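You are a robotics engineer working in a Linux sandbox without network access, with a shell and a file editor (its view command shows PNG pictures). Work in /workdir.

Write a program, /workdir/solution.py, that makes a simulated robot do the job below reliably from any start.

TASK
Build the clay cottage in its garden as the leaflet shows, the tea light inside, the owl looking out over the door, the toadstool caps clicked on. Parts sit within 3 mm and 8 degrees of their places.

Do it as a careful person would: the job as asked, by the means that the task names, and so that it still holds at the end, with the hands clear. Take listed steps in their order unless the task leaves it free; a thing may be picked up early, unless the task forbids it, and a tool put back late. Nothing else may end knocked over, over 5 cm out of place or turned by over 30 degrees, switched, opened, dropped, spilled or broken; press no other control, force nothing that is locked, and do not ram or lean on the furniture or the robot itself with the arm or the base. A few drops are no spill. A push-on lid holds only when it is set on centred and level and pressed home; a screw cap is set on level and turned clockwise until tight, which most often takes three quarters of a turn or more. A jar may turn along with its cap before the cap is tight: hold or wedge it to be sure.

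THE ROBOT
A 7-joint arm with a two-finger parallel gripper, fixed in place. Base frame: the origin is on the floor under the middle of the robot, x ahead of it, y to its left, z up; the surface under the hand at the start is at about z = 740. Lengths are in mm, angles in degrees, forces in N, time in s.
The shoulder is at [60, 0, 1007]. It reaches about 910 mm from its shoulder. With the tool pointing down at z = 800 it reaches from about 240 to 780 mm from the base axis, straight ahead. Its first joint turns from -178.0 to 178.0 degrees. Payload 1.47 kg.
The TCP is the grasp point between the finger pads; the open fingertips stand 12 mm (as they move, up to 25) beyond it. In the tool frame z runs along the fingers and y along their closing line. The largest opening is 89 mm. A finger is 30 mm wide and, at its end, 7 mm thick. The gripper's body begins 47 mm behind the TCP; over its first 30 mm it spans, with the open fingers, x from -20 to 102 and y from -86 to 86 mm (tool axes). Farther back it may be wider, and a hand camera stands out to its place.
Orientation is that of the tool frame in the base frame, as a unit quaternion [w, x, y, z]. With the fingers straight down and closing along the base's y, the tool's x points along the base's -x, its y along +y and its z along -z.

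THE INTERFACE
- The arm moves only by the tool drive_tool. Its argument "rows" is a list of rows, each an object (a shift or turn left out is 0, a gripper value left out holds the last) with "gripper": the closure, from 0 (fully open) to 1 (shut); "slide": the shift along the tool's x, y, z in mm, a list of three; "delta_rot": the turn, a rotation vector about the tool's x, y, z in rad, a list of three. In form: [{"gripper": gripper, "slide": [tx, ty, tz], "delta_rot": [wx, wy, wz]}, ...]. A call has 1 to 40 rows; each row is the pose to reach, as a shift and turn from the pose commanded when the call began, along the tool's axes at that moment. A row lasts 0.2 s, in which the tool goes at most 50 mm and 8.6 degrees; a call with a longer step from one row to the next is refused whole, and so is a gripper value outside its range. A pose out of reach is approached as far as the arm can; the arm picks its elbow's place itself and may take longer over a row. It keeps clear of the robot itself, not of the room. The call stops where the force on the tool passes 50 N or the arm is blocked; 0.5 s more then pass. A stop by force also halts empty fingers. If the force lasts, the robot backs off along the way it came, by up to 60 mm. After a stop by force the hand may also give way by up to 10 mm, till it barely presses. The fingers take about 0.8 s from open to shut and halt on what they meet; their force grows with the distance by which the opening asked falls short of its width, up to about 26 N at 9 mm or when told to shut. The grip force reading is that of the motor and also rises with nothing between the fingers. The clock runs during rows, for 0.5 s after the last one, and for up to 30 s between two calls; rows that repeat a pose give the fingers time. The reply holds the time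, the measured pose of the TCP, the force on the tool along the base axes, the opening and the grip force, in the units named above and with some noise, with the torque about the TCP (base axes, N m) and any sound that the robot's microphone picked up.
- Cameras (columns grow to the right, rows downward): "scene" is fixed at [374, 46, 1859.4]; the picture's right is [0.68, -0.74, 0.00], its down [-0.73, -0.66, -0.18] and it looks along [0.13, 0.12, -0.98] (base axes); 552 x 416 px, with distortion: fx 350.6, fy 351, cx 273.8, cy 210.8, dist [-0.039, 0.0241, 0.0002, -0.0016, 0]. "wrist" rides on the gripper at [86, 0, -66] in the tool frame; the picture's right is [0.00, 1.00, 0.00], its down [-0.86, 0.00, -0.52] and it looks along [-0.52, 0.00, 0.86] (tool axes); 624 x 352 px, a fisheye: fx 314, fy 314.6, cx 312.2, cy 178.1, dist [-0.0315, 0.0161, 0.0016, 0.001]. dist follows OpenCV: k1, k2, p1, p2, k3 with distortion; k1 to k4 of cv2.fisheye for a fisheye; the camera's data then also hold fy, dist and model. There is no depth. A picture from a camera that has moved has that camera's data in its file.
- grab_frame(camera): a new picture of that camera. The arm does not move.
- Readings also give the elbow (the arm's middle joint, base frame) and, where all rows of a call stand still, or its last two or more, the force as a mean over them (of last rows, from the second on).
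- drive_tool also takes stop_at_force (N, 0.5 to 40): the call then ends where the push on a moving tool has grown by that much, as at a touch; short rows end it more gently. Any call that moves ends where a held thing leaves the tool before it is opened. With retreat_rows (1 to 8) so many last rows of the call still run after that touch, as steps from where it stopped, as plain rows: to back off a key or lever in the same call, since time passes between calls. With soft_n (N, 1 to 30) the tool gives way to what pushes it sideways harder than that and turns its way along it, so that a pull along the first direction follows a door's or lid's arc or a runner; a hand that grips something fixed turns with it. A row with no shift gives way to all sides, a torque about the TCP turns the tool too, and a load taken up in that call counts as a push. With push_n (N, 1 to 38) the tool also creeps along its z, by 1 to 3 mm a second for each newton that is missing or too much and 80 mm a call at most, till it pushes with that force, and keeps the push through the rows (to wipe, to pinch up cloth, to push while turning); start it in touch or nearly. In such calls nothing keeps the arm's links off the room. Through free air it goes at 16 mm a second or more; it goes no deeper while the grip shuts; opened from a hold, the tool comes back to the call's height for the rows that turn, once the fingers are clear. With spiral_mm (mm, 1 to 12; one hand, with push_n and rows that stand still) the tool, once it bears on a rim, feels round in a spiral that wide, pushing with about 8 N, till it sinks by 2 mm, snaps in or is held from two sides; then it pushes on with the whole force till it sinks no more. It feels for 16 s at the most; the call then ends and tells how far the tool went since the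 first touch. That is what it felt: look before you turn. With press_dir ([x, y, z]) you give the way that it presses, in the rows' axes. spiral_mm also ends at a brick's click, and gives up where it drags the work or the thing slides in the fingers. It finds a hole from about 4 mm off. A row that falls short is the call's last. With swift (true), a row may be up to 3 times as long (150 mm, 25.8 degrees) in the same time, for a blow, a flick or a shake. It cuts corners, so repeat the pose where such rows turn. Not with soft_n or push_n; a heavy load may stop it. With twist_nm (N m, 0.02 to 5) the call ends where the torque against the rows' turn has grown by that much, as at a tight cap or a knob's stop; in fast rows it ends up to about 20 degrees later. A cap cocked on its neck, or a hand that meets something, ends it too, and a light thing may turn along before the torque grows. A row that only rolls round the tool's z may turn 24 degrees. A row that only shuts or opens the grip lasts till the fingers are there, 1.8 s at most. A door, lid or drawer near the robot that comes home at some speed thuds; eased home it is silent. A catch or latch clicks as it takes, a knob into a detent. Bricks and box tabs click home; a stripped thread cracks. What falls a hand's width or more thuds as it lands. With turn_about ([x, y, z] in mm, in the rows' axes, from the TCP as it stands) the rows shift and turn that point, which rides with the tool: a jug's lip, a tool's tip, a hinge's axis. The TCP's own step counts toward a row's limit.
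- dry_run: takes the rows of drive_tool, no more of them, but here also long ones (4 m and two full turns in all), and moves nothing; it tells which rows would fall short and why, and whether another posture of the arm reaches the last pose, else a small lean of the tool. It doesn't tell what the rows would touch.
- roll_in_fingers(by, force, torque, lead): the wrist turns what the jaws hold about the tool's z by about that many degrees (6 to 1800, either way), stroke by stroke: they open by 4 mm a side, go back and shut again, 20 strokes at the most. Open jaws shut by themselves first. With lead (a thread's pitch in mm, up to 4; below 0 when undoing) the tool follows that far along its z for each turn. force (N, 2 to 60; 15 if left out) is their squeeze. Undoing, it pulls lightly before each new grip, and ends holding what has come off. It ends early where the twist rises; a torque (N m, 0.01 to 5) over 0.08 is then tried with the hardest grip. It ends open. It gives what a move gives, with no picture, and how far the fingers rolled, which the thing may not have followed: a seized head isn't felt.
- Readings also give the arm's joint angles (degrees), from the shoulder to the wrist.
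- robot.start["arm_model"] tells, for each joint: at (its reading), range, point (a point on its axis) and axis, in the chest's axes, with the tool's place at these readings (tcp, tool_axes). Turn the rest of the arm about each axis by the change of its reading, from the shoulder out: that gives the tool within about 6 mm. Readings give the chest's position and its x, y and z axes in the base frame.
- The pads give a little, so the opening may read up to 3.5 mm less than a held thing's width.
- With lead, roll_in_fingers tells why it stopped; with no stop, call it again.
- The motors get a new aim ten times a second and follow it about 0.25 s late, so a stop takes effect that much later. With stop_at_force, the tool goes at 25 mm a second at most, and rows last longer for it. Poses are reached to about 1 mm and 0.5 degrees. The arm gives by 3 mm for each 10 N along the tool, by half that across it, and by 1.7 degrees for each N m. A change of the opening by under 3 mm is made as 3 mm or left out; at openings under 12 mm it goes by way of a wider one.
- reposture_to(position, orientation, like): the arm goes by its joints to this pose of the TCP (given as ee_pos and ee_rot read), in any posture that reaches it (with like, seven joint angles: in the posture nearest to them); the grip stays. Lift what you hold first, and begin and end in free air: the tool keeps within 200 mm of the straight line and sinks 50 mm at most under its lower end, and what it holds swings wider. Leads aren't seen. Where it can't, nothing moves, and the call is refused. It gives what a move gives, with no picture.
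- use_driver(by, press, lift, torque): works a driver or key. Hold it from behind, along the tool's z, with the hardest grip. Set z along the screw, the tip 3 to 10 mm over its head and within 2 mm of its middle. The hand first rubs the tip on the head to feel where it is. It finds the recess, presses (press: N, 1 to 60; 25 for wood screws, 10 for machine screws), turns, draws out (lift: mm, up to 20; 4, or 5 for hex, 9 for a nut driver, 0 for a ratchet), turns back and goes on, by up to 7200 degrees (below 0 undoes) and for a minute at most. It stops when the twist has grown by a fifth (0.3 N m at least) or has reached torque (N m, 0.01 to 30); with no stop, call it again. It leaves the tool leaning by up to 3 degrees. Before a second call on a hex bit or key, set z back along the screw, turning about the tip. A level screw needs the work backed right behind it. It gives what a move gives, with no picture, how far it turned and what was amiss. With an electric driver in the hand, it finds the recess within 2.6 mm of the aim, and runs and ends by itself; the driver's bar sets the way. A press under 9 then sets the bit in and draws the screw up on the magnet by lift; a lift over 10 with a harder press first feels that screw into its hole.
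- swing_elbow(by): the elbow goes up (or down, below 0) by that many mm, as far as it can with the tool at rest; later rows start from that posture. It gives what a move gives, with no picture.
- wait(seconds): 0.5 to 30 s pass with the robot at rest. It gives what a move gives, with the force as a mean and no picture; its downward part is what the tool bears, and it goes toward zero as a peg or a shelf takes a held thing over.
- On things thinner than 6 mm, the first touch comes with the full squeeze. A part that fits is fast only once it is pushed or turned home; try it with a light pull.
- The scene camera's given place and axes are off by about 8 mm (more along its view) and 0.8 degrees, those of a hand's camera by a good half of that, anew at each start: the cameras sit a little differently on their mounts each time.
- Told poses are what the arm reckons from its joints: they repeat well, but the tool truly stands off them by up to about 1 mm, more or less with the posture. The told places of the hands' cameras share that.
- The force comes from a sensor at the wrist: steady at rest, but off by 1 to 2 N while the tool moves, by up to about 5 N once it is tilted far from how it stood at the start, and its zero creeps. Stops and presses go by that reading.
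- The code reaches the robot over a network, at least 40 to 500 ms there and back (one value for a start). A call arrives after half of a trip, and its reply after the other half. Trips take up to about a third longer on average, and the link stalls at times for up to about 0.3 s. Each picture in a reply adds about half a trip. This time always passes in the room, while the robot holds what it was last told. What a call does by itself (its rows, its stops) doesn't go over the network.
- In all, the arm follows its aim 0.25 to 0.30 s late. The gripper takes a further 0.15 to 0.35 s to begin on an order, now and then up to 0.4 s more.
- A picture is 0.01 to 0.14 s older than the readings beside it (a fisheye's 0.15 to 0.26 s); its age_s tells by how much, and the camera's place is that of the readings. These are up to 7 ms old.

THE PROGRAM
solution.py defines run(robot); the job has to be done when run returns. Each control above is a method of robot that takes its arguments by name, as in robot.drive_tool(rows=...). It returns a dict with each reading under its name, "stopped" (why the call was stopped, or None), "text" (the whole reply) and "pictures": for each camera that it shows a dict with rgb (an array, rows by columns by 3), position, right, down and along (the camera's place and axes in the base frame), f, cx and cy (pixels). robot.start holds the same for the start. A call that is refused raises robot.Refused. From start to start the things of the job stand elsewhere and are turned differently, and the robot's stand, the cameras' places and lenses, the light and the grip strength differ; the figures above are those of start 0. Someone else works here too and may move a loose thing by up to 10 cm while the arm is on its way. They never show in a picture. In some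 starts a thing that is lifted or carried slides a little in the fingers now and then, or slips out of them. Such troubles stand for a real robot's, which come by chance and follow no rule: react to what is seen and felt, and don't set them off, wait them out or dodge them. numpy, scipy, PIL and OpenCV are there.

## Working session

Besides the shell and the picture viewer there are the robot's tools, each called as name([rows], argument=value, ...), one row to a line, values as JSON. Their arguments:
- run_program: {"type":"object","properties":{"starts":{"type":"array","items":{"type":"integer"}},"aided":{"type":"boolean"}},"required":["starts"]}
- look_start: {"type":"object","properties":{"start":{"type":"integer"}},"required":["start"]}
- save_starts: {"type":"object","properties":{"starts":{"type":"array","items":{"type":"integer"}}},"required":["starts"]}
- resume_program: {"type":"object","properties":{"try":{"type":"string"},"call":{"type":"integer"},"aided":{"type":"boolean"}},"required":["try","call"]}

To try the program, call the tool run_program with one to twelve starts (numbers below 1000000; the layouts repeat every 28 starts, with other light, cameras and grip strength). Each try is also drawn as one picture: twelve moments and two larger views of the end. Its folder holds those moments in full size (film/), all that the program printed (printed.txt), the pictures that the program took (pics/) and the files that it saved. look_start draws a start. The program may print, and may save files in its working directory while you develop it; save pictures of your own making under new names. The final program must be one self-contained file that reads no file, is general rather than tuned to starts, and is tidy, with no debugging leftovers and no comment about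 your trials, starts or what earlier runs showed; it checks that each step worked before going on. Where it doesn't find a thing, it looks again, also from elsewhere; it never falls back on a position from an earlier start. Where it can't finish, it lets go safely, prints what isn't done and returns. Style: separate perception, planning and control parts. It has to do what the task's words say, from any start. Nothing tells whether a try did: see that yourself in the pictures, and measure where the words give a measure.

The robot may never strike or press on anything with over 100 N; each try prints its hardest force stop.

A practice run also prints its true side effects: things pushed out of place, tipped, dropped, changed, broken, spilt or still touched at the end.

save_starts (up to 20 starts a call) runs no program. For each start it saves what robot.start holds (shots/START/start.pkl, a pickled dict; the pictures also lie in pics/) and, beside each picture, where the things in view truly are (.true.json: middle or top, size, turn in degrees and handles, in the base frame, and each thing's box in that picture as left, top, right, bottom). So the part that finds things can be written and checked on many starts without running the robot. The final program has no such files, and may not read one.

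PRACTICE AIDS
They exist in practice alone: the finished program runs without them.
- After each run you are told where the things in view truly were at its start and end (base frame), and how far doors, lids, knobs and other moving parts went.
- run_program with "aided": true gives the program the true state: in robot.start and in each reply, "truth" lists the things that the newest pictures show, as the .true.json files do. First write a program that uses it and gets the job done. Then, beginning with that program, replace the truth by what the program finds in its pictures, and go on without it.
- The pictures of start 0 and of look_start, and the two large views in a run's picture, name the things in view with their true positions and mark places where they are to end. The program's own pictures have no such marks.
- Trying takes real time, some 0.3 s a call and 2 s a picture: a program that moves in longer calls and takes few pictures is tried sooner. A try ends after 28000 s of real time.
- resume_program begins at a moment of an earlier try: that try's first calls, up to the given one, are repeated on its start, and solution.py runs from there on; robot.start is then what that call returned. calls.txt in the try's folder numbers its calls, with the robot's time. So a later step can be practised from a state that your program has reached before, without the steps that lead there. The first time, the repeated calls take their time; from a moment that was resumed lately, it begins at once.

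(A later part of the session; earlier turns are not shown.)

run_program(starts=[187,188,189,190,191,192,193,194,195,196], aided=false)

```text
start 187: the program ran to its end; ended at 957 s after 425 calls; force stops 0; side effects: none; picture: runs/074_start187/film.png
truly, at the start (base frame, mm): garden plate middle [450.0, 243.0, 780.0], turned 156.0 degrees; electric tea light middle [865.0, 114.0, 758.0], turned 43.0 degrees; cottage door middle [266.0, 357.0, 773.0], turned -42.0 degrees; doorway gable middle [371.0, 475.0, 802.0], turned -42.0 degrees; cottage side wall middle [301.0, 396.0, 782.0], turned -42.0 degrees; window gable middle [406.0, 514.0, 802.0], turned -42.0 degrees; cottage side wall middle [335.0, 435.0, 782.0], turned -42.0 degrees; cottage roof middle [734.0, 127.0, 783.0], turned -43.0 degrees; chimney middle [577.0, 75.0, 759.0], turned 71.0 degrees; chimney pot middle [786.0, 40.0, 748.0], turned 180.0 degrees; little owl middle [692.0, 42.0, 759.0], turned -125.0 degrees; large fir tier middle [226.0, 481.0, 750.0], turned -147.0 degrees; medium fir tier middle [529.0, 432.0, 750.0], turned 119.0 degrees; small fir tier middle [407.0, 594.0, 757.0], turned 126.0 degrees; picket fence middle [622.0, 25.0, 759.0], turned 8.0 degrees; picket fence middle [661.0, -119.0, 759.0], turned -79.0 degrees
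truly, at the end (base frame, mm): garden plate middle [450.0, 243.0, 780.0], turned 156.0 degrees; cottage roof middle [479.0, 205.0, 841.0], turned -24.0 degrees; chimney middle [465.0, 171.0, 894.0], turned 156.0 degrees; chimney pot middle [466.0, 171.0, 913.0], turned -161.0 degrees; little owl middle [495.0, 238.0, 894.0], turned 155.0 degrees; large fir tier middle [368.0, 234.0, 780.0], turned -84.0 degrees; medium fir tier middle [367.0, 234.0, 800.0], turned 111.0 degrees; small fir tier middle [368.0, 234.0, 827.0], turned 126.0 degrees; picket fence middle [455.0, 322.0, 763.0], turned 156.0 degrees; picket fence middle [533.0, 287.0, 763.0], turned -24.0 degrees; toadstool cap middle [368.0, 295.0, 781.0], turned -151.0 degrees; toadstool cap middle [412.0, 285.0, 781.0], turned 86.0 degrees; slab holder middle [335.0, 434.0, 747.0], turned -42.0 degrees
The cottage and its garden are built.

start 188: the program ran to its end; ended at 1022 s after 432 calls; force stops 0; side effects: none; picture: runs/074_start188/film.png
truly, at the start (base frame, mm): garden plate middle [470.0, 15.0, 780.0], turned -178.0 degrees; electric tea light middle [404.0, -442.0, 758.0], turned 90.0 degrees; cottage door middle [397.0, 182.0, 773.0], turned -70.0 degrees; doorway gable middle [546.0, 236.0, 802.0], turned -70.0 degrees; cottage side wall middle [446.0, 200.0, 782.0], turned -70.0 degrees; window gable middle [595.0, 254.0, 802.0], turned -70.0 degrees; cottage side wall middle [495.0, 218.0, 782.0], turned -70.0 degrees; cottage roof middle [416.0, -290.0, 783.0], turned -134.0 degrees; chimney middle [409.0, -135.0, 759.0], turned 166.0 degrees; chimney pot middle [585.0, -272.0, 748.0], turned 92.0 degrees; little owl middle [328.0, -416.0, 759.0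], turned -22.0 degrees; large fir tier middle [422.0, 344.0, 750.0], turned 21.0 degrees; medium fir tier middle [672.0, 382.0, 750.0], turned 6.0 degrees; small fir tier middle [324.0, 179.0, 757.0], turned 163.0 degrees; picket fence middle [624.0, -289.0, 759.0], turned 74.0 degrees; picket fence middle [499.0, -428.0, 759.0], turned 24.0 degrees
truly, at the end (base frame, mm): garden plate middle [470.0, 16.0, 780.0], turned -178.0 degrees; cottage door middle [511.0, 35.0, 771.0], turned -178.0 degrees; doorway gable middle [511.0, 33.0, 800.0], turned -178.0 degrees; window gable middle [514.0, -46.0, 800.0], turned 2.0 degrees; cottage side wall middle [473.0, -7.0, 780.0], turned 92.0 degrees; cottage roof middle [513.0, -7.0, 841.0], turned -178.0 degrees; chimney middle [515.0, -43.0, 894.0], turned -178.0 degrees; chimney pot middle [515.0, -42.0, 913.0], turned 108.0 degrees; little owl middle [511.0, 29.0, 894.0], turned -177.0 degrees; large fir tier middle [399.0, -29.0, 780.0], turned 129.0 degrees; medium fir tier middle [399.0, -29.0, 800.0], turned -65.0 degrees; small fir tier middle [400.0, -30.0, 827.0], turned 79.0 degrees; picket fence middle [439.0, 89.0, 763.0], turned -178.0 degrees; picket fence middle [524.0, 91.0, 763.0], turned -177.0 degrees; toadstool cap middle [373.0, 26.0, 781.0], turned -136.0 degrees; toadstool cap middle [417.0, 35.0, 781.0], turned 127.0 degrees
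The cottage and its garden are built.

start 189: the program ran to its end; ended at 1118 s after 483 calls; force stops 0; side effects: none; picture: runs/074_start189/film.png
truly, at the start (base frame, mm): garden plate middle [524.0, 326.0, 780.0], turned 14.0 degrees; electric tea light middle [632.0, -73.0, 758.0], turned -79.0 degrees; cottage door middle [214.0, 370.0, 773.0], turned -55.0 degrees; doorway gable middle [345.0, 460.0, 802.0], turned -55.0 degrees; cottage side wall middle [257.0, 400.0, 782.0], turned -55.0 degrees; window gable middle [388.0, 490.0, 802.0], turned -55.0 degrees; cottage side wall middle [300.0, 429.0, 782.0], turned -55.0 degrees; cottage roof middle [668.0, 104.0, 783.0], turned -42.0 degrees; chimney middle [388.0, 195.0, 759.0], turned -168.0 degrees; chimney pot middle [681.0, 231.0, 748.0], turned -117.0 degrees; little owl middle [447.0, 90.0, 759.0], turned -120.0 degrees; large fir tier middle [359.0, 625.0, 750.0], turned 101.0 degrees; medium fir tier middle [194.0, 527.0, 750.0], turned -161.0 degrees; small fir tier middle [296.0, 249.0, 757.0], turned -174.0 degrees; picket fence middle [812.0, 172.0, 759.0], turned 176.0 degrees; picket fence middle [735.0, 2.0, 759.0], turned -67.0 degrees
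truly, at the end (base frame, mm): garden plate middle [524.0, 326.0, 780.0], turned 14.0 degrees; cottage door middle [488.0, 298.0, 771.0], turned -166.0 degrees; doorway gable middle [488.0, 301.0, 800.0], turned 14.0 degrees; cottage roof middle [478.0, 339.0, 841.0], turned 14.0 degrees; chimney middle [470.0, 374.0, 894.0], turned -166.0 degrees; chimney pot middle [470.0, 373.0, 913.0], turned -91.0 degrees; little owl middle [487.0, 304.0, 894.0], turned 14.0 degrees; large fir tier middle [584.0, 385.0, 780.0], turned 41.0 degrees; medium fir tier middle [584.0, 385.0, 800.0], turned 157.0 degrees; small fir tier middle [584.0, 385.0, 827.0], turned 166.0 degrees; picket fence middle [569.0, 261.0, 763.0], turned 14.0 degrees; picket fence middle [486.0, 240.0, 763.0], turned 15.0 degrees; toadstool cap middle [621.0, 337.0, 781.0], turned -31.0 degrees; toadstool cap middle [580.0, 318.0, 781.0], turned 131.0 degrees
tea light: the tea light is not where it was
The cottage and its garden are built.

start 190: the program ran to its end; ended at 1231 s after 469 calls; force stops 0; side effects: none; picture: runs/074_start190/film.png
truly, at the start (base frame, mm): garden plate middle [461.0, 468.0, 780.0], turned -170.0 degrees; electric tea light middle [757.0, 311.0, 758.0], turned -75.0 degrees; cottage door middle [224.0, 515.0, 773.0], turned -35.0 degrees; doorway gable middle [316.0, 644.0, 802.0], turned -35.0 degrees; cottage side wall middle [254.0, 557.0, 782.0], turned -35.0 degrees; window gable middle [346.0, 687.0, 802.0], turned -35.0 degrees; cottage side wall middle [284.0, 600.0, 782.0], turned -35.0 degrees; cottage roof middle [625.0, 298.0, 783.0], turned -42.0 degrees; chimney middle [366.0, 259.0, 759.0], turned 140.0 degrees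; chimney pot middle [639.0, 59.0, 748.0], turned -86.0 degrees; little owl middle [714.0, 81.0, 759.0], turned -30.0 degrees; large fir tier middle [13.0, 626.0, 750.0], turned -140.0 degrees; medium fir tier middle [157.0, 730.0, 750.0], turned 149.0 degrees; small fir tier middle [252.0, 697.0, 757.0], turned 133.0 degrees; picket fence middle [579.0, 101.0, 759.0], turned -49.0 degrees; picket fence middle [697.0, 189.0, 759.0], turned 37.0 degrees
truly, at the end (base frame, mm): garden plate middle [461.0, 468.0, 780.0], turned -170.0 degrees; doorway gable middle [499.0, 491.0, 800.0], turned -170.0 degrees; window gable middle [513.0, 413.0, 800.0], turned 10.0 degrees; cottage side wall middle [466.0, 445.0, 780.0], turned -80.0 degrees; cottage roof middle [506.0, 452.0, 841.0], turned 10.0 degrees; chimney middle [512.0, 417.0, 894.0], turned 100.0 degrees; chimney pot middle [512.0, 418.0, 913.0], turned -50.0 degrees; little owl middle [500.0, 488.0, 894.0], turned -170.0 degrees; large fir tier middle [397.0, 416.0, 780.0], turned -53.0 degrees; medium fir tier middle [396.0, 415.0, 800.0], turned 133.0 degrees; small fir tier middle [396.0, 415.0, 827.0], turned 82.0 degrees; picket fence middle [421.0, 536.0, 763.0], turned 10.0 degrees; picket fence middle [505.0, 552.0, 763.0], turned -171.0 degrees; toadstool cap middle [364.0, 466.0, 781.0], turned 113.0 degrees; toadstool cap middle [406.0, 481.0, 781.0], turned 125.0 degrees
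roof: the arm was stopped (stopped in row 5: the held thing left the tool; the commanded pose is now the measured one)
The cottage and its garden are built.

start 191: the program ran to its end; ended at 1120 s after 466 calls; force stops 0; side effects: none; picture: runs/074_start191/film.png
truly, at the start (base frame, mm): garden plate middle [435.0, 104.0, 780.0], turned 177.0 degrees; electric tea light middle [637.0, 26.0, 758.0], turned -120.0 degrees; cottage door middle [373.0, 315.0, 773.0], turned -100.0 degrees; doorway gable middle [529.0, 289.0, 802.0], turned -100.0 degrees; cottage side wall middle [424.0, 306.0, 782.0], turned -100.0 degrees; window gable middle [581.0, 280.0, 802.0], turned -100.0 degrees; cottage side wall middle [476.0, 298.0, 782.0], turned -100.0 degrees; cottage roof middle [644.0, -292.0, 783.0], turned -133.0 degrees; chimney middle [396.0, -51.0, 759.0], turned 6.0 degrees; chimney pot middle [510.0, -145.0, 748.0], turned -108.0 degrees; little owl middle [339.0, -49.0, 759.0], turned -125.0 degrees; large fir tier middle [405.0, 471.0, 750.0], turned 15.0 degrees; medium fir tier middle [654.0, 412.0, 750.0], turned 167.0 degrees; small fir tier middle [495.0, 494.0, 757.0], turned 122.0 degrees; picket fence middle [374.0, -260.0, 759.0], turned -78.0 degrees; picket fence middle [471.0, -290.0, 759.0], turned 15.0 degrees
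truly, at the end (base frame, mm): garden plate middle [435.0, 104.0, 780.0], turned 177.0 degrees; cottage door middle [478.0, 120.0, 771.0], turned 177.0 degrees; doorway gable middle [478.0, 118.0, 800.0], turned 178.0 degrees; window gable middle [475.0, 39.0, 800.0], turned -2.0 degrees; cottage side wall middle [436.0, 80.0, 780.0], turned -92.0 degrees; cottage roof middle [476.0, 79.0, 841.0], turned -2.0 degrees; chimney middle [475.0, 44.0, 894.0], turned -2.0 degrees; chimney pot middle [476.0, 44.0, 913.0], turned -85.0 degrees; little owl middle [477.0, 115.0, 894.0], turned 178.0 degrees; large fir tier middle [361.0, 66.0, 780.0], turned 118.0 degrees; medium fir tier middle [361.0, 66.0, 800.0], turned -171.0 degrees; small fir tier middle [361.0, 66.0, 827.0], turned 127.0 degrees; picket fence middle [410.0, 180.0, 763.0], turned -3.0 degrees; picket fence middle [496.0, 176.0, 763.0], turned 178.0 degrees; toadstool cap middle [340.0, 122.0, 781.0], turned -20.0 degrees; toadstool cap middle [384.0, 128.0, 781.0], turned 177.0 degrees
chimney pot: the chimney pot is not where it was
The cottage and its garden are built.

start 192: the program ran to its end; ended at 1113 s after 471 calls; force stops 0; side effects: none; picture: runs/074_start192/film.png
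truly, at the start (base frame, mm): garden plate middle [507.0, 415.0, 780.0], turned -55.0 degrees; electric tea light middle [482.0, 115.0, 758.0], turned -65.0 degrees; cottage door middle [233.0, 421.0, 773.0], turned -31.0 degrees; doorway gable middle [314.0, 557.0, 802.0], turned -31.0 degrees; cottage side wall middle [260.0, 465.0, 782.0], turned -31.0 degrees; window gable middle [340.0, 602.0, 802.0], turned -31.0 degrees; cottage side wall middle [286.0, 510.0, 782.0], turned -31.0 degrees; cottage roof middle [722.0, 228.0, 783.0], turned 140.0 degrees; chimney middle [423.0, 213.0, 759.0], turned -135.0 degrees; chimney pot middle [336.0, 252.0, 748.0], turned -138.0 degrees; little owl middle [512.0, 165.0, 759.0], turned -146.0 degrees; large fir tier middle [145.0, 601.0, 750.0], turned 46.0 degrees; medium fir tier middle [360.0, 681.0, 750.0], turned -112.0 degrees; small fir tier middle [257.0, 665.0, 757.0], turned -8.0 degrees; picket fence middle [746.0, 10.0, 759.0], turned 66.0 degrees; picket fence middle [868.0, 122.0, 759.0], turned 115.0 degrees
truly, at the end (base frame, mm): garden plate middle [507.0, 415.0, 780.0], turned -55.0 degrees; cottage door middle [468.0, 439.0, 771.0], turned -55.0 degrees; doorway gable middle [470.0, 441.0, 800.0], turned -55.0 degrees; cottage roof middle [503.0, 464.0, 841.0], turned 125.0 degrees; chimney middle [533.0, 485.0, 894.0], turned -145.0 degrees; chimney pot middle [533.0, 485.0, 913.0], turned -123.0 degrees; little owl middle [474.0, 444.0, 894.0], turned -55.0 degrees; large fir tier middle [582.0, 379.0, 780.0], turned -99.0 degrees; medium fir tier middle [582.0, 380.0, 800.0], turned -148.0 degrees; small fir tier middle [582.0, 380.0, 827.0], turned -25.0 degrees; picket fence middle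 [413.0, 421.0, 763.0], turned 125.0 degrees; picket fence middle [462.0, 351.0, 763.0], turned 125.0 degrees; toadstool cap middle [550.0, 328.0, 782.0], turned -30.0 degrees; toadstool cap middle [519.0, 360.0, 781.0], turned 46.0 degrees; slab holder middle [286.0, 510.0, 747.0], turned -30.0 degrees
owl: the owl is not where it was
The cottage and its garden are built.

start 193: the program ran to its end; ended at 982 s after 418 calls; force stops 0; side effects: none; picture: runs/074_start193/film.png
truly, at the start (base frame, mm): garden plate middle [352.0, 489.0, 780.0], turned 34.0 degrees; electric tea light middle [525.0, 128.0, 758.0], turned -3.0 degrees; cottage door middle [138.0, 542.0, 773.0], turned -45.0 degrees; doorway gable middle [250.0, 654.0, 802.0], turned -45.0 degrees; cottage side wall middle [175.0, 578.0, 782.0], turned -45.0 degrees; window gable middle [287.0, 691.0, 802.0], turned -45.0 degrees; cottage side wall middle [212.0, 615.0, 782.0], turned -45.0 degrees; cottage roof middle [615.0, 380.0, 783.0], turned -118.0 degrees; chimney middle [688.0, 231.0, 759.0], turned 14.0 degrees; chimney pot middle [205.0, 398.0, 748.0], turned -51.0 degrees; little owl middle [609.0, 100.0, 759.0], turned -96.0 degrees; large fir tier middle [83.0, 700.0, 750.0], turned -46.0 degrees; medium fir tier middle [19.0, 606.0, 750.0], turned -8.0 degrees; small fir tier middle [320.0, 738.0, 757.0], turned 152.0 degrees; picket fence middle [723.0, 167.0, 759.0], turned 144.0 degrees; picket fence middle [426.0, 338.0, 759.0], turned -86.0 degrees
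truly, at the end (base frame, mm): garden plate middle [352.0, 489.0, 780.0], turned 34.0 degrees; cottage door middle [328.0, 451.0, 771.0], turned -146.0 degrees; doorway gable middle [326.0, 453.0, 800.0], turned 34.0 degrees; window gable middle [282.0, 519.0, 800.0], turned -146.0 degrees; cottage roof middle [304.0, 486.0, 841.0], turned 34.0 degrees; chimney middle [284.0, 516.0, 894.0], turned 124.0 degrees; chimney pot middle [283.0, 515.0, 913.0], turned -159.0 degrees; little owl middle [324.0, 457.0, 894.0], turned 33.0 degrees; large fir tier middle [390.0, 565.0, 780.0], turned -100.0 degrees; medium fir tier middle [389.0, 563.0, 800.0], turned -40.0 degrees; small fir tier middle [389.0, 564.0, 827.0], turned 173.0 degrees; picket fence middle [417.0, 443.0, 763.0], turned 34.0 degrees; picket fence middle [345.0, 395.0, 763.0], turned -146.0 degrees; toadstool cap middle [408.0, 500.0, 781.0], turned 42.0 degrees; toadstool cap middle [440.0, 531.0, 781.0], turned -96.0 degrees
The cottage and its garden are built.

start 194: the program ran to its end; ended at 975 s after 415 calls; force stops 0; side effects: none; picture: runs/074_start194/film.png
truly, at the start (base frame, mm): garden plate middle [486.0, 188.0, 780.0], turned 42.0 degrees; electric tea light middle [510.0, -15.0, 758.0], turned 76.0 degrees; cottage door middle [325.0, 397.0, 773.0], turned -70.0 degrees; doorway gable middle [474.0, 451.0, 802.0], turned -70.0 degrees; cottage side wall middle [374.0, 415.0, 782.0], turned -70.0 degrees; window gable middle [523.0, 469.0, 802.0], turned -70.0 degrees; cottage side wall middle [422.0, 433.0, 782.0], turned -70.0 degrees; cottage roof middle [750.0, 68.0, 783.0], turned -111.0 degrees; chimney middle [546.0, 39.0, 759.0],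 turned -18.0 degrees; chimney pot middle [544.0, -78.0, 748.0], turned 149.0 degrees; little owl middle [703.0, -240.0, 759.0], turned -61.0 degrees; large fir tier middle [198.0, 376.0, 750.0], turned -69.0 degrees; medium fir tier middle [287.0, 530.0, 750.0], turned 97.0 degrees; small fir tier middle [258.0, 262.0, 757.0], turned 93.0 degrees; picket fence middle [701.0, -158.0, 759.0], turned 1.0 degrees; picket fence middle [809.0, -13.0, 759.0], turned 48.0 degrees
truly, at the end (base frame, mm): garden plate middle [486.0, 188.0, 780.0], turned 42.0 degrees; cottage door middle [467.0, 147.0, 771.0], turned -138.0 degrees; doorway gable middle [465.0, 149.0, 800.0], turned 42.0 degrees; cottage side wall middle [409.0, 152.0, 780.0], turned 132.0 degrees; cottage roof middle [439.0, 178.0, 841.0], turned -138.0 degrees; chimney middle [415.0, 205.0, 894.0], turned 41.0 degrees; chimney pot middle [415.0, 206.0, 913.0], turned -179.0 degrees; little owl middle [462.0, 151.0, 894.0], turned 42.0 degrees; large fir tier middle [512.0, 267.0, 780.0], turned -117.0 degrees; medium fir tier middle [513.0, 268.0, 800.0], turned 64.0 degrees; small fir tier middle [512.0, 268.0, 827.0], turned 85.0 degrees; picket fence middle [492.0, 94.0, 763.0], turned 41.0 degrees; picket fence middle [556.0, 151.0, 763.0], turned -139.0 degrees; toadstool cap middle [540.0, 206.0, 781.0], turned -145.0 degrees; toadstool cap middle [567.0, 241.0, 781.0], turned -118.0 degrees
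The cottage and its garden are built.

start 195: the program ran to its end; ended at 777 s after 280 calls; force stops 0; side effects: none; picture: runs/074_start195/film.png
truly, at the start (base frame, mm): garden plate middle [536.0, 419.0, 780.0], turned -117.0 degrees; electric tea light middle [722.0, 325.0, 758.0], turned -75.0 degrees; cottage door middle [230.0, 444.0, 773.0], turned -31.0 degrees; doorway gable middle [312.0, 580.0, 802.0], turned -31.0 degrees; cottage side wall middle [257.0, 489.0, 782.0], turned -31.0 degrees; window gable middle [338.0, 625.0, 802.0], turned -31.0 degrees; cottage side wall middle [284.0, 533.0, 782.0], turned -31.0 degrees; cottage roof middle [793.0, 234.0, 783.0], turned -123.0 degrees; chimney middle [636.0, 25.0, 759.0], turned 18.0 degrees; chimney pot middle [666.0, -53.0, 748.0], turned 30.0 degrees; little owl middle [715.0, -102.0, 759.0], turned -179.0 degrees; large fir tier middle [65.0, 609.0, 750.0], turned -81.0 degrees; medium fir tier middle [330.0, 311.0, 750.0], turned -132.0 degrees; small fir tier middle [447.0, 622.0, 757.0], turned -59.0 degrees; picket fence middle [680.0, 143.0, 759.0], turned -26.0 degrees; picket fence middle [749.0, -27.0, 759.0], turned -47.0 degrees
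truly, at the end (base frame, mm): garden plate middle [536.0, 419.0, 780.0], turned -117.0 degrees; electric tea light middle [576.0, 446.0, 762.0], turned -42.0 degrees; cottage door middle [539.0, 465.0, 771.0], turned -116.0 degrees; doorway gable middle [541.0, 464.0, 800.0], turned -116.0 degrees; cottage side wall middle [594.0, 482.0, 780.0], turned 153.0 degrees; window gable middle [612.0, 428.0, 800.0], turned 64.0 degrees; cottage side wall middle [265.0, 581.0, 758.0], turned -10.0 degrees; cottage roof middle [793.0, 234.0, 783.0], turned -123.0 degrees; chimney middle [636.0, 25.0, 759.0], turned 18.0 degrees; chimney pot middle [666.0, -53.0, 748.0], turned 30.0 degrees; little owl middle [715.0, -102.0, 759.0], turned -179.0 degrees; large fir tier middle [65.0, 609.0, 750.0], turned -81.0 degrees; medium fir tier middle [330.0, 311.0, 750.0], turned -132.0 degrees; small fir tier middle [447.0, 622.0, 757.0], turned -59.0 degrees; picket fence middle [680.0, 143.0, 759.0], turned -26.0 degrees; picket fence middle [749.0, -27.0, 759.0], turned -47.0 degrees
side wall: the arm was stopped (stopped in row 5: the held thing left the tool; the commanded pose is now the measured one)
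side wall: there is no way to grip it
side wall: there is no way to grip it
side wall: there is no way to grip it
side wall: there is no way to grip it
side wall: there is no way to grip it
Stopped: the side wall could not be put in its place. Not done: side wall, roof, owl, chimney, chimney pot, large tier, medium tier, small tier, cap, cap, fence, fence.

start 196: the program ran to its end; ended at 953 s after 373 calls; force stops 0; side effects: none; picture: runs/074_start196/film.png
truly, at the start (base frame, mm): garden plate middle [498.0, 326.0, 780.0], turned 26.0 degrees; electric tea light middle [602.0, 162.0, 758.0], turned -57.0 degrees; cottage door middle [246.0, 338.0, 773.0], turned -41.0 degrees; doorway gable middle [349.0, 458.0, 802.0], turned -41.0 degrees; cottage side wall middle [279.0, 377.0, 782.0], turned -41.0 degrees; window gable middle [383.0, 497.0, 802.0], turned -41.0 degrees; cottage side wall middle [313.0, 417.0, 782.0], turned -41.0 degrees; cottage roof middle [810.0, 111.0, 783.0], turned 22.0 degrees; chimney middle [547.0, -36.0, 759.0], turned 55.0 degrees; chimney pot middle [787.0, -15.0, 748.0], turned 135.0 degrees; little owl middle [646.0, 118.0, 759.0], turned 44.0 degrees; large fir tier middle [227.0, 505.0, 750.0], turned 134.0 degrees; medium fir tier middle [259.0, 627.0, 750.0], turned -105.0 degrees; small fir tier middle [404.0, 584.0, 757.0], turned 67.0 degrees; picket fence middle [655.0, -106.0, 759.0], turned -159.0 degrees; picket fence middle [514.0, 80.0, 759.0], turned 165.0 degrees
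truly, at the end (base frame, mm): garden plate middle [498.0, 327.0, 780.0], turned 26.0 degrees; electric tea light middle [450.0, 330.0, 762.0], turned 1.0 degrees; cottage door middle [467.0, 292.0, 771.0], turned -154.0 degrees; doorway gable middle [467.0, 294.0, 800.0], turned 26.0 degrees; cottage side wall middle [414.0, 312.0, 780.0], turned -64.0 degrees; window gable middle [432.0, 365.0, 800.0], turned -154.0 degrees; cottage side wall middle [486.0, 347.0, 780.0], turned -64.0 degrees; cottage roof middle [686.0, 372.0, 770.0], turned -143.0 degrees; chimney middle [547.0, -36.0, 759.0], turned 55.0 degrees; chimney pot middle [787.0, -15.0, 748.0], turned 135.0 degrees; little owl middle [646.0, 118.0, 759.0], turned 44.0 degrees; large fir tier middle [227.0, 505.0, 750.0], turned 134.0 degrees; medium fir tier middle [259.0, 627.0, 750.0], turned -105.0 degrees; small fir tier middle [404.0, 584.0, 757.0], turned 67.0 degrees; picket fence middle [655.0, -106.0, 759.0], turned -159.0 degrees; picket fence middle [514.0, 80.0, 759.0], turned 165.0 degrees
roof: the arm was stopped (stopped in row 8: the held thing left the tool; the commanded pose is now the measured one)
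roof: the arm was stopped (stopped in row 14: the held thing left the tool; the commanded pose is now the measured one)
roof: it is not to be seen
roof: it is not to be seen
roof: it is not to be seen
roof: it is not to be seen
Stopped: the roof could not be put in its place. Not done: roof, owl, chimney, chimney pot, large tier, medium tier, small tier, cap, cap, fence, fence.
```

View /workdir/runs/074_start195/film.png

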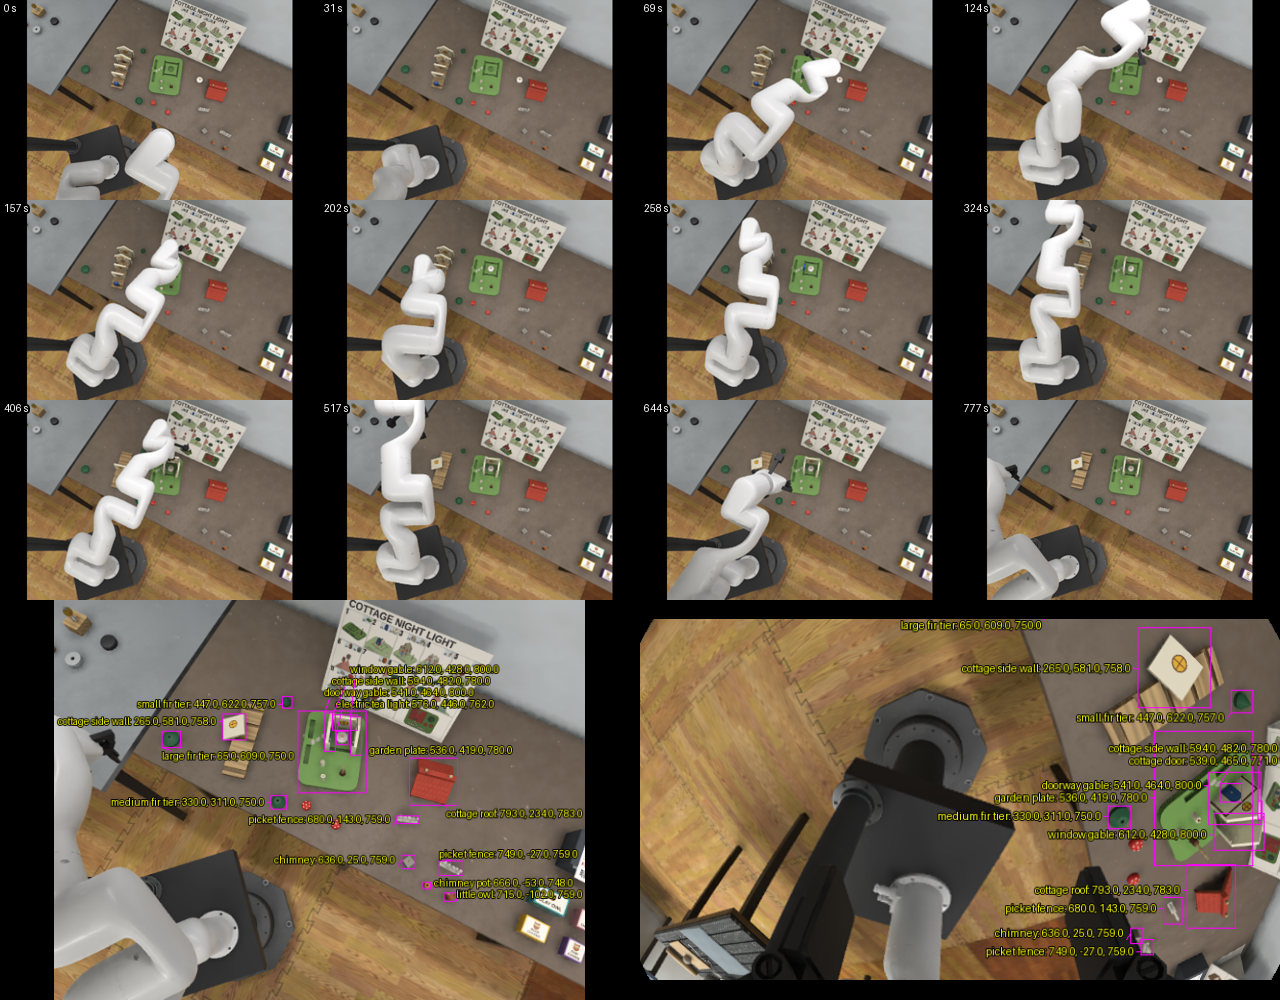

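View /workdir/runs/074_start196/film.png

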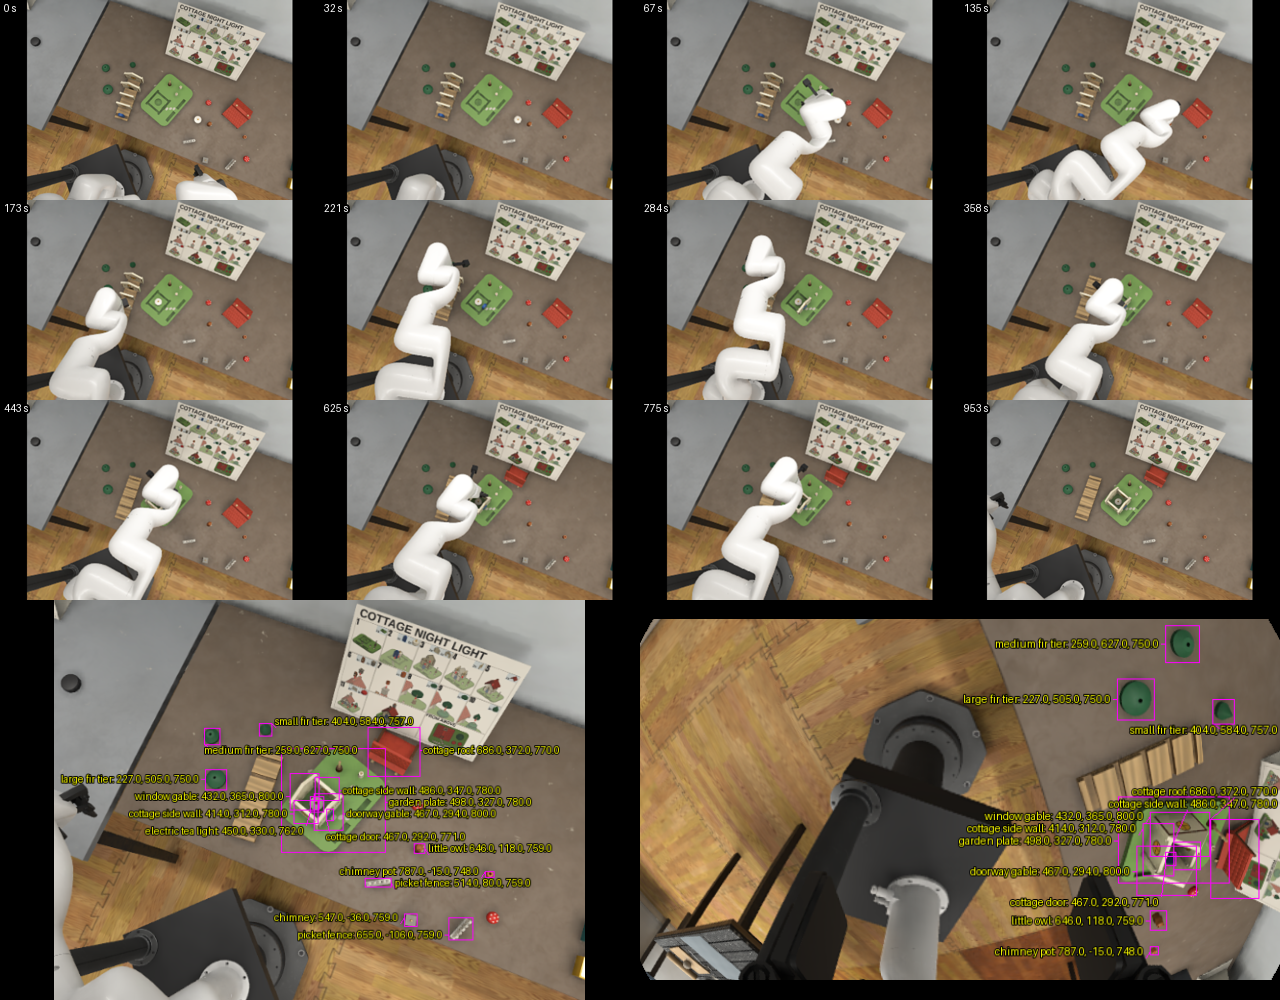

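```bash
cd /workdir; ls runs/074_start195 runs/074_start195/pics | head -30; sed -n '125,200p' runs/074_start195/calls.txt | awk '{printf "%s:%s:%s ", $1,$2,substr($4,1,1)}'; echo; echo; sed -n '165,280p' runs/074_start196/calls.txt | awk '{printf "%s:%s:%s ", $1,$2,substr($4,1,1)}'; cat dev/rl.py
```

```text
runs/074_start195:
calls.txt
film
film.png
pics
printed.txt
solution.py

runs/074_start195/pics:
000_scene.json
000_scene.png
000_wrist.json
000_wrist.png
004_wrist.json
004_wrist.png
006_wrist.json
006_wrist.png
009_wrist.json
009_wrist.png
012_wrist.json
012_wrist.png
014_wrist.json
014_wrist.png
017_wrist.json
017_wrist.png
019_wrist.json
019_wrist.png
022_wrist.json
022_wrist.png
024_wrist.json
125:362.9:d 126:364.8:d 127:365.2:g 128:368.8:d 129:370.9:d 130:373.6:d 131:376.3:d 132:383.2:d 133:385.0:d 134:385.6:g 135:387.7:d 136:396.7:d 137:405.7:d 138:412.3:d 139:414.2:d 140:416.9:d 141:418.8:d 142:421.1:d 143:421.6:g 144:424.1:d 145:431.9:d 146:433.8:d 147:434.4:g 148:438.0:d 149:440.2:d 150:440.7:g 151:444.2:d 152:446.0:d 153:448.9:d 154:451.0:d 155:452.5:d 156:455.6:d 157:457.8:r 158:459.6:d 159:463.7:d 160:464.2:g 161:468.2:d 162:468.9:g 163:472.8:d 164:473.4:g 165:477.4:d 166:477.9:g 167:481.8:d 168:482.4:g 169:486.4:d 170:487.0:g 171:490.6:d 172:491.1:g 173:495.3:d 174:495.8:g 175:499.9:d 176:500.4:g 177:504.5:d 178:505.1:g 179:516.6:d 180:520.2:d 181:520.9:g 182:524.8:d 183:526.6:d 184:527.1:g 185:532.4:d 186:532.9:g 187:541.7:d 188:544.3:r 189:546.3:d 190:550.0:d 191:550.5:g 192:554.4:d 193:554.9:g 194:558.8:d 195:559.3:g 196:563.2:d 197:563.8:g 198:567.7:d 199:568.2:g 200:572.2:d 

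165:442.6:d 166:442.9:g 167:445.5:d 168:450.0:d 169:450.3:g 170:452.1:d 171:454.4:d 172:454.7:g 173:457.3:d 174:459.7:d 175:462.3:d 176:464.6:d 177:465.9:d 178:468.5:d 179:470.9:r 180:472.6:d 181:477.6:d 182:477.9:g 183:481.6:d 184:481.9:g 185:485.5:d 186:485.8:g 187:489.4:d 188:489.8:g 189:493.4:d 190:493.7:g 191:497.3:d 192:497.6:g 193:500.8:d 194:501.1:g 195:505.0:d 196:505.3:g 197:509.1:d 198:509.5:g 199:513.3:d 200:513.6:g 201:528.6:d 202:531.7:d 203:532.0:g 204:534.1:d 205:536.3:d 206:536.6:g 207:539.2:d 208:541.6:d 209:544.0:d 210:546.5:d 211:549.9:d 212:551.1:d 213:553.8:d 214:555.2:r 215:556.9:d 216:561.6:d 217:561.9:g 218:565.5:d 219:565.8:g 220:569.5:d 221:569.8:g 222:573.4:d 223:573.7:g 224:577.3:d 225:577.6:g 226:581.3:d 227:581.6:g 228:584.8:d 229:585.1:g 230:589.0:d 231:589.3:g 232:593.1:d 233:593.5:g 234:597.3:d 235:597.6:g 236:610.7:d 237:613.7:d 238:614.0:g 239:615.8:d 240:619.3:d 241:619.6:g 242:624.6:d 243:624.9:g 244:632.7:d 245:638.1:d 246:638.4:g 247:647.5:d 248:649.8:d 249:651.2:d 250:651.5:g 251:660.6:d 252:661.6:d 253:661.9:g 254:664.5:d 255:668.0:d 256:668.2:g 257:677.4:d 258:679.6:d 259:681.0:d 260:681.3:g 261:690.4:d 262:691.5:d 263:691.8:g 264:696.9:d 265:698.5:d 266:698.8:g 267:702.6:d 268:704.5:d 269:706.9:d 270:709.3:d 271:710.9:d 272:713.1:d 273:713.5:g 274:717.5:d 275:718.8:d 276:720.2:d 277:722.7:d 278:725.4:d 279:727.8:d 280:730.9:d exec(open('/workdir/dev/lib.py').read())
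class Run:
    def __init__(s,d):
        s.L=pickle.load(open(f'/workdir/runs/{d}/log.pkl','rb')); s.fits=s.L['fits']; s.views=s.L['views']; s.moves=s.L['moves']
    def view(s,i,hand=()):
        p=s.views[i]; v=View(p,p['correction'])
        v.hand=[Body('fingers',Shape(*[(b,HOLE) for b in finger_solids(p['opening'])],spacing=50),p['tool'])]+[Body(n,SHAPES[n],P) for n,P in hand]
        v.tool=p['tool']; return v
    def get(s,k):
        f=s.fits[k]; return s.view(f['view'],f['hand']),Body(f['name'],SHAPES[f['name']],f['fit']),[Body(n,SHAPES[n],P) for n,P in f['others']],f
    def at(s,call,name=None):
        return [k for k,f in enumerate(s.fits) if s.views[f['view']]['call']==call and name in(None,f['name'])]
    def show(s,ks,cols=4,scale=2,path='v/m.png',pad=20):
        ims=[]
        for k in ks:
            v,b,o,f=s.get(k); im=overlay(v,[b],o,scale=scale,pad=pad); cv2.putText(im,'%d %.2f'%(s.views[f['view']]['call'],f['score']),(2,14),0,0.5,(0,255,0),1); ims.append(im)
        montage(ims,cols,'/workdir/'+path)
def pose_of(o):
    P=shift(*o['ee_pos']); P[:3,:3]=Rotation.from_quat(np.roll(o['ee_rot'],-1)).as_matrix(); return P
```

```bash
cd /workdir && ls && wc -l src/*.py solution.py && ls runs | tail -15 && cat runs/074_start195/printed.txt && cat runs/074_start196/printed.txt
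```

```text
dev
pics
runs
shots
solution.py
src
start0
v
   172 src/a_geometry.py
   253 src/b_kit.py
   295 src/c_vision.py
   307 src/d_search.py
   404 src/e_planning.py
   769 src/f_control.py
  2181 solution.py
  4381 total
069_start184
070_start184
071_start184
072_start159
073_start159
074_start187
074_start188
074_start189
074_start190
074_start191
074_start192
074_start193
074_start194
074_start195
074_start196
side wall: the arm was stopped (stopped in row 5: the held thing left the tool; the commanded pose is now the measured one)
side wall: there is no way to grip it
side wall: there is no way to grip it
side wall: there is no way to grip it
side wall: there is no way to grip it
side wall: there is no way to grip it
Stopped: the side wall could not be put in its place. Not done: side wall, roof, owl, chimney, chimney pot, large tier, medium tier, small tier, cap, cap, fence, fence.
roof: the arm was stopped (stopped in row 8: the held thing left the tool; the commanded pose is now the measured one)
roof: the arm was stopped (stopped in row 14: the held thing left the tool; the commanded pose is now the measured one)
roof: it is not to be seen
roof: it is not to be seen
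roof: it is not to be seen
roof: it is not to be seen
Stopped: the roof could not be put in its place. Not done: roof, owl, chimney, chimney pot, large tier, medium tier, small tier, cap, cap, fence, fence.
```

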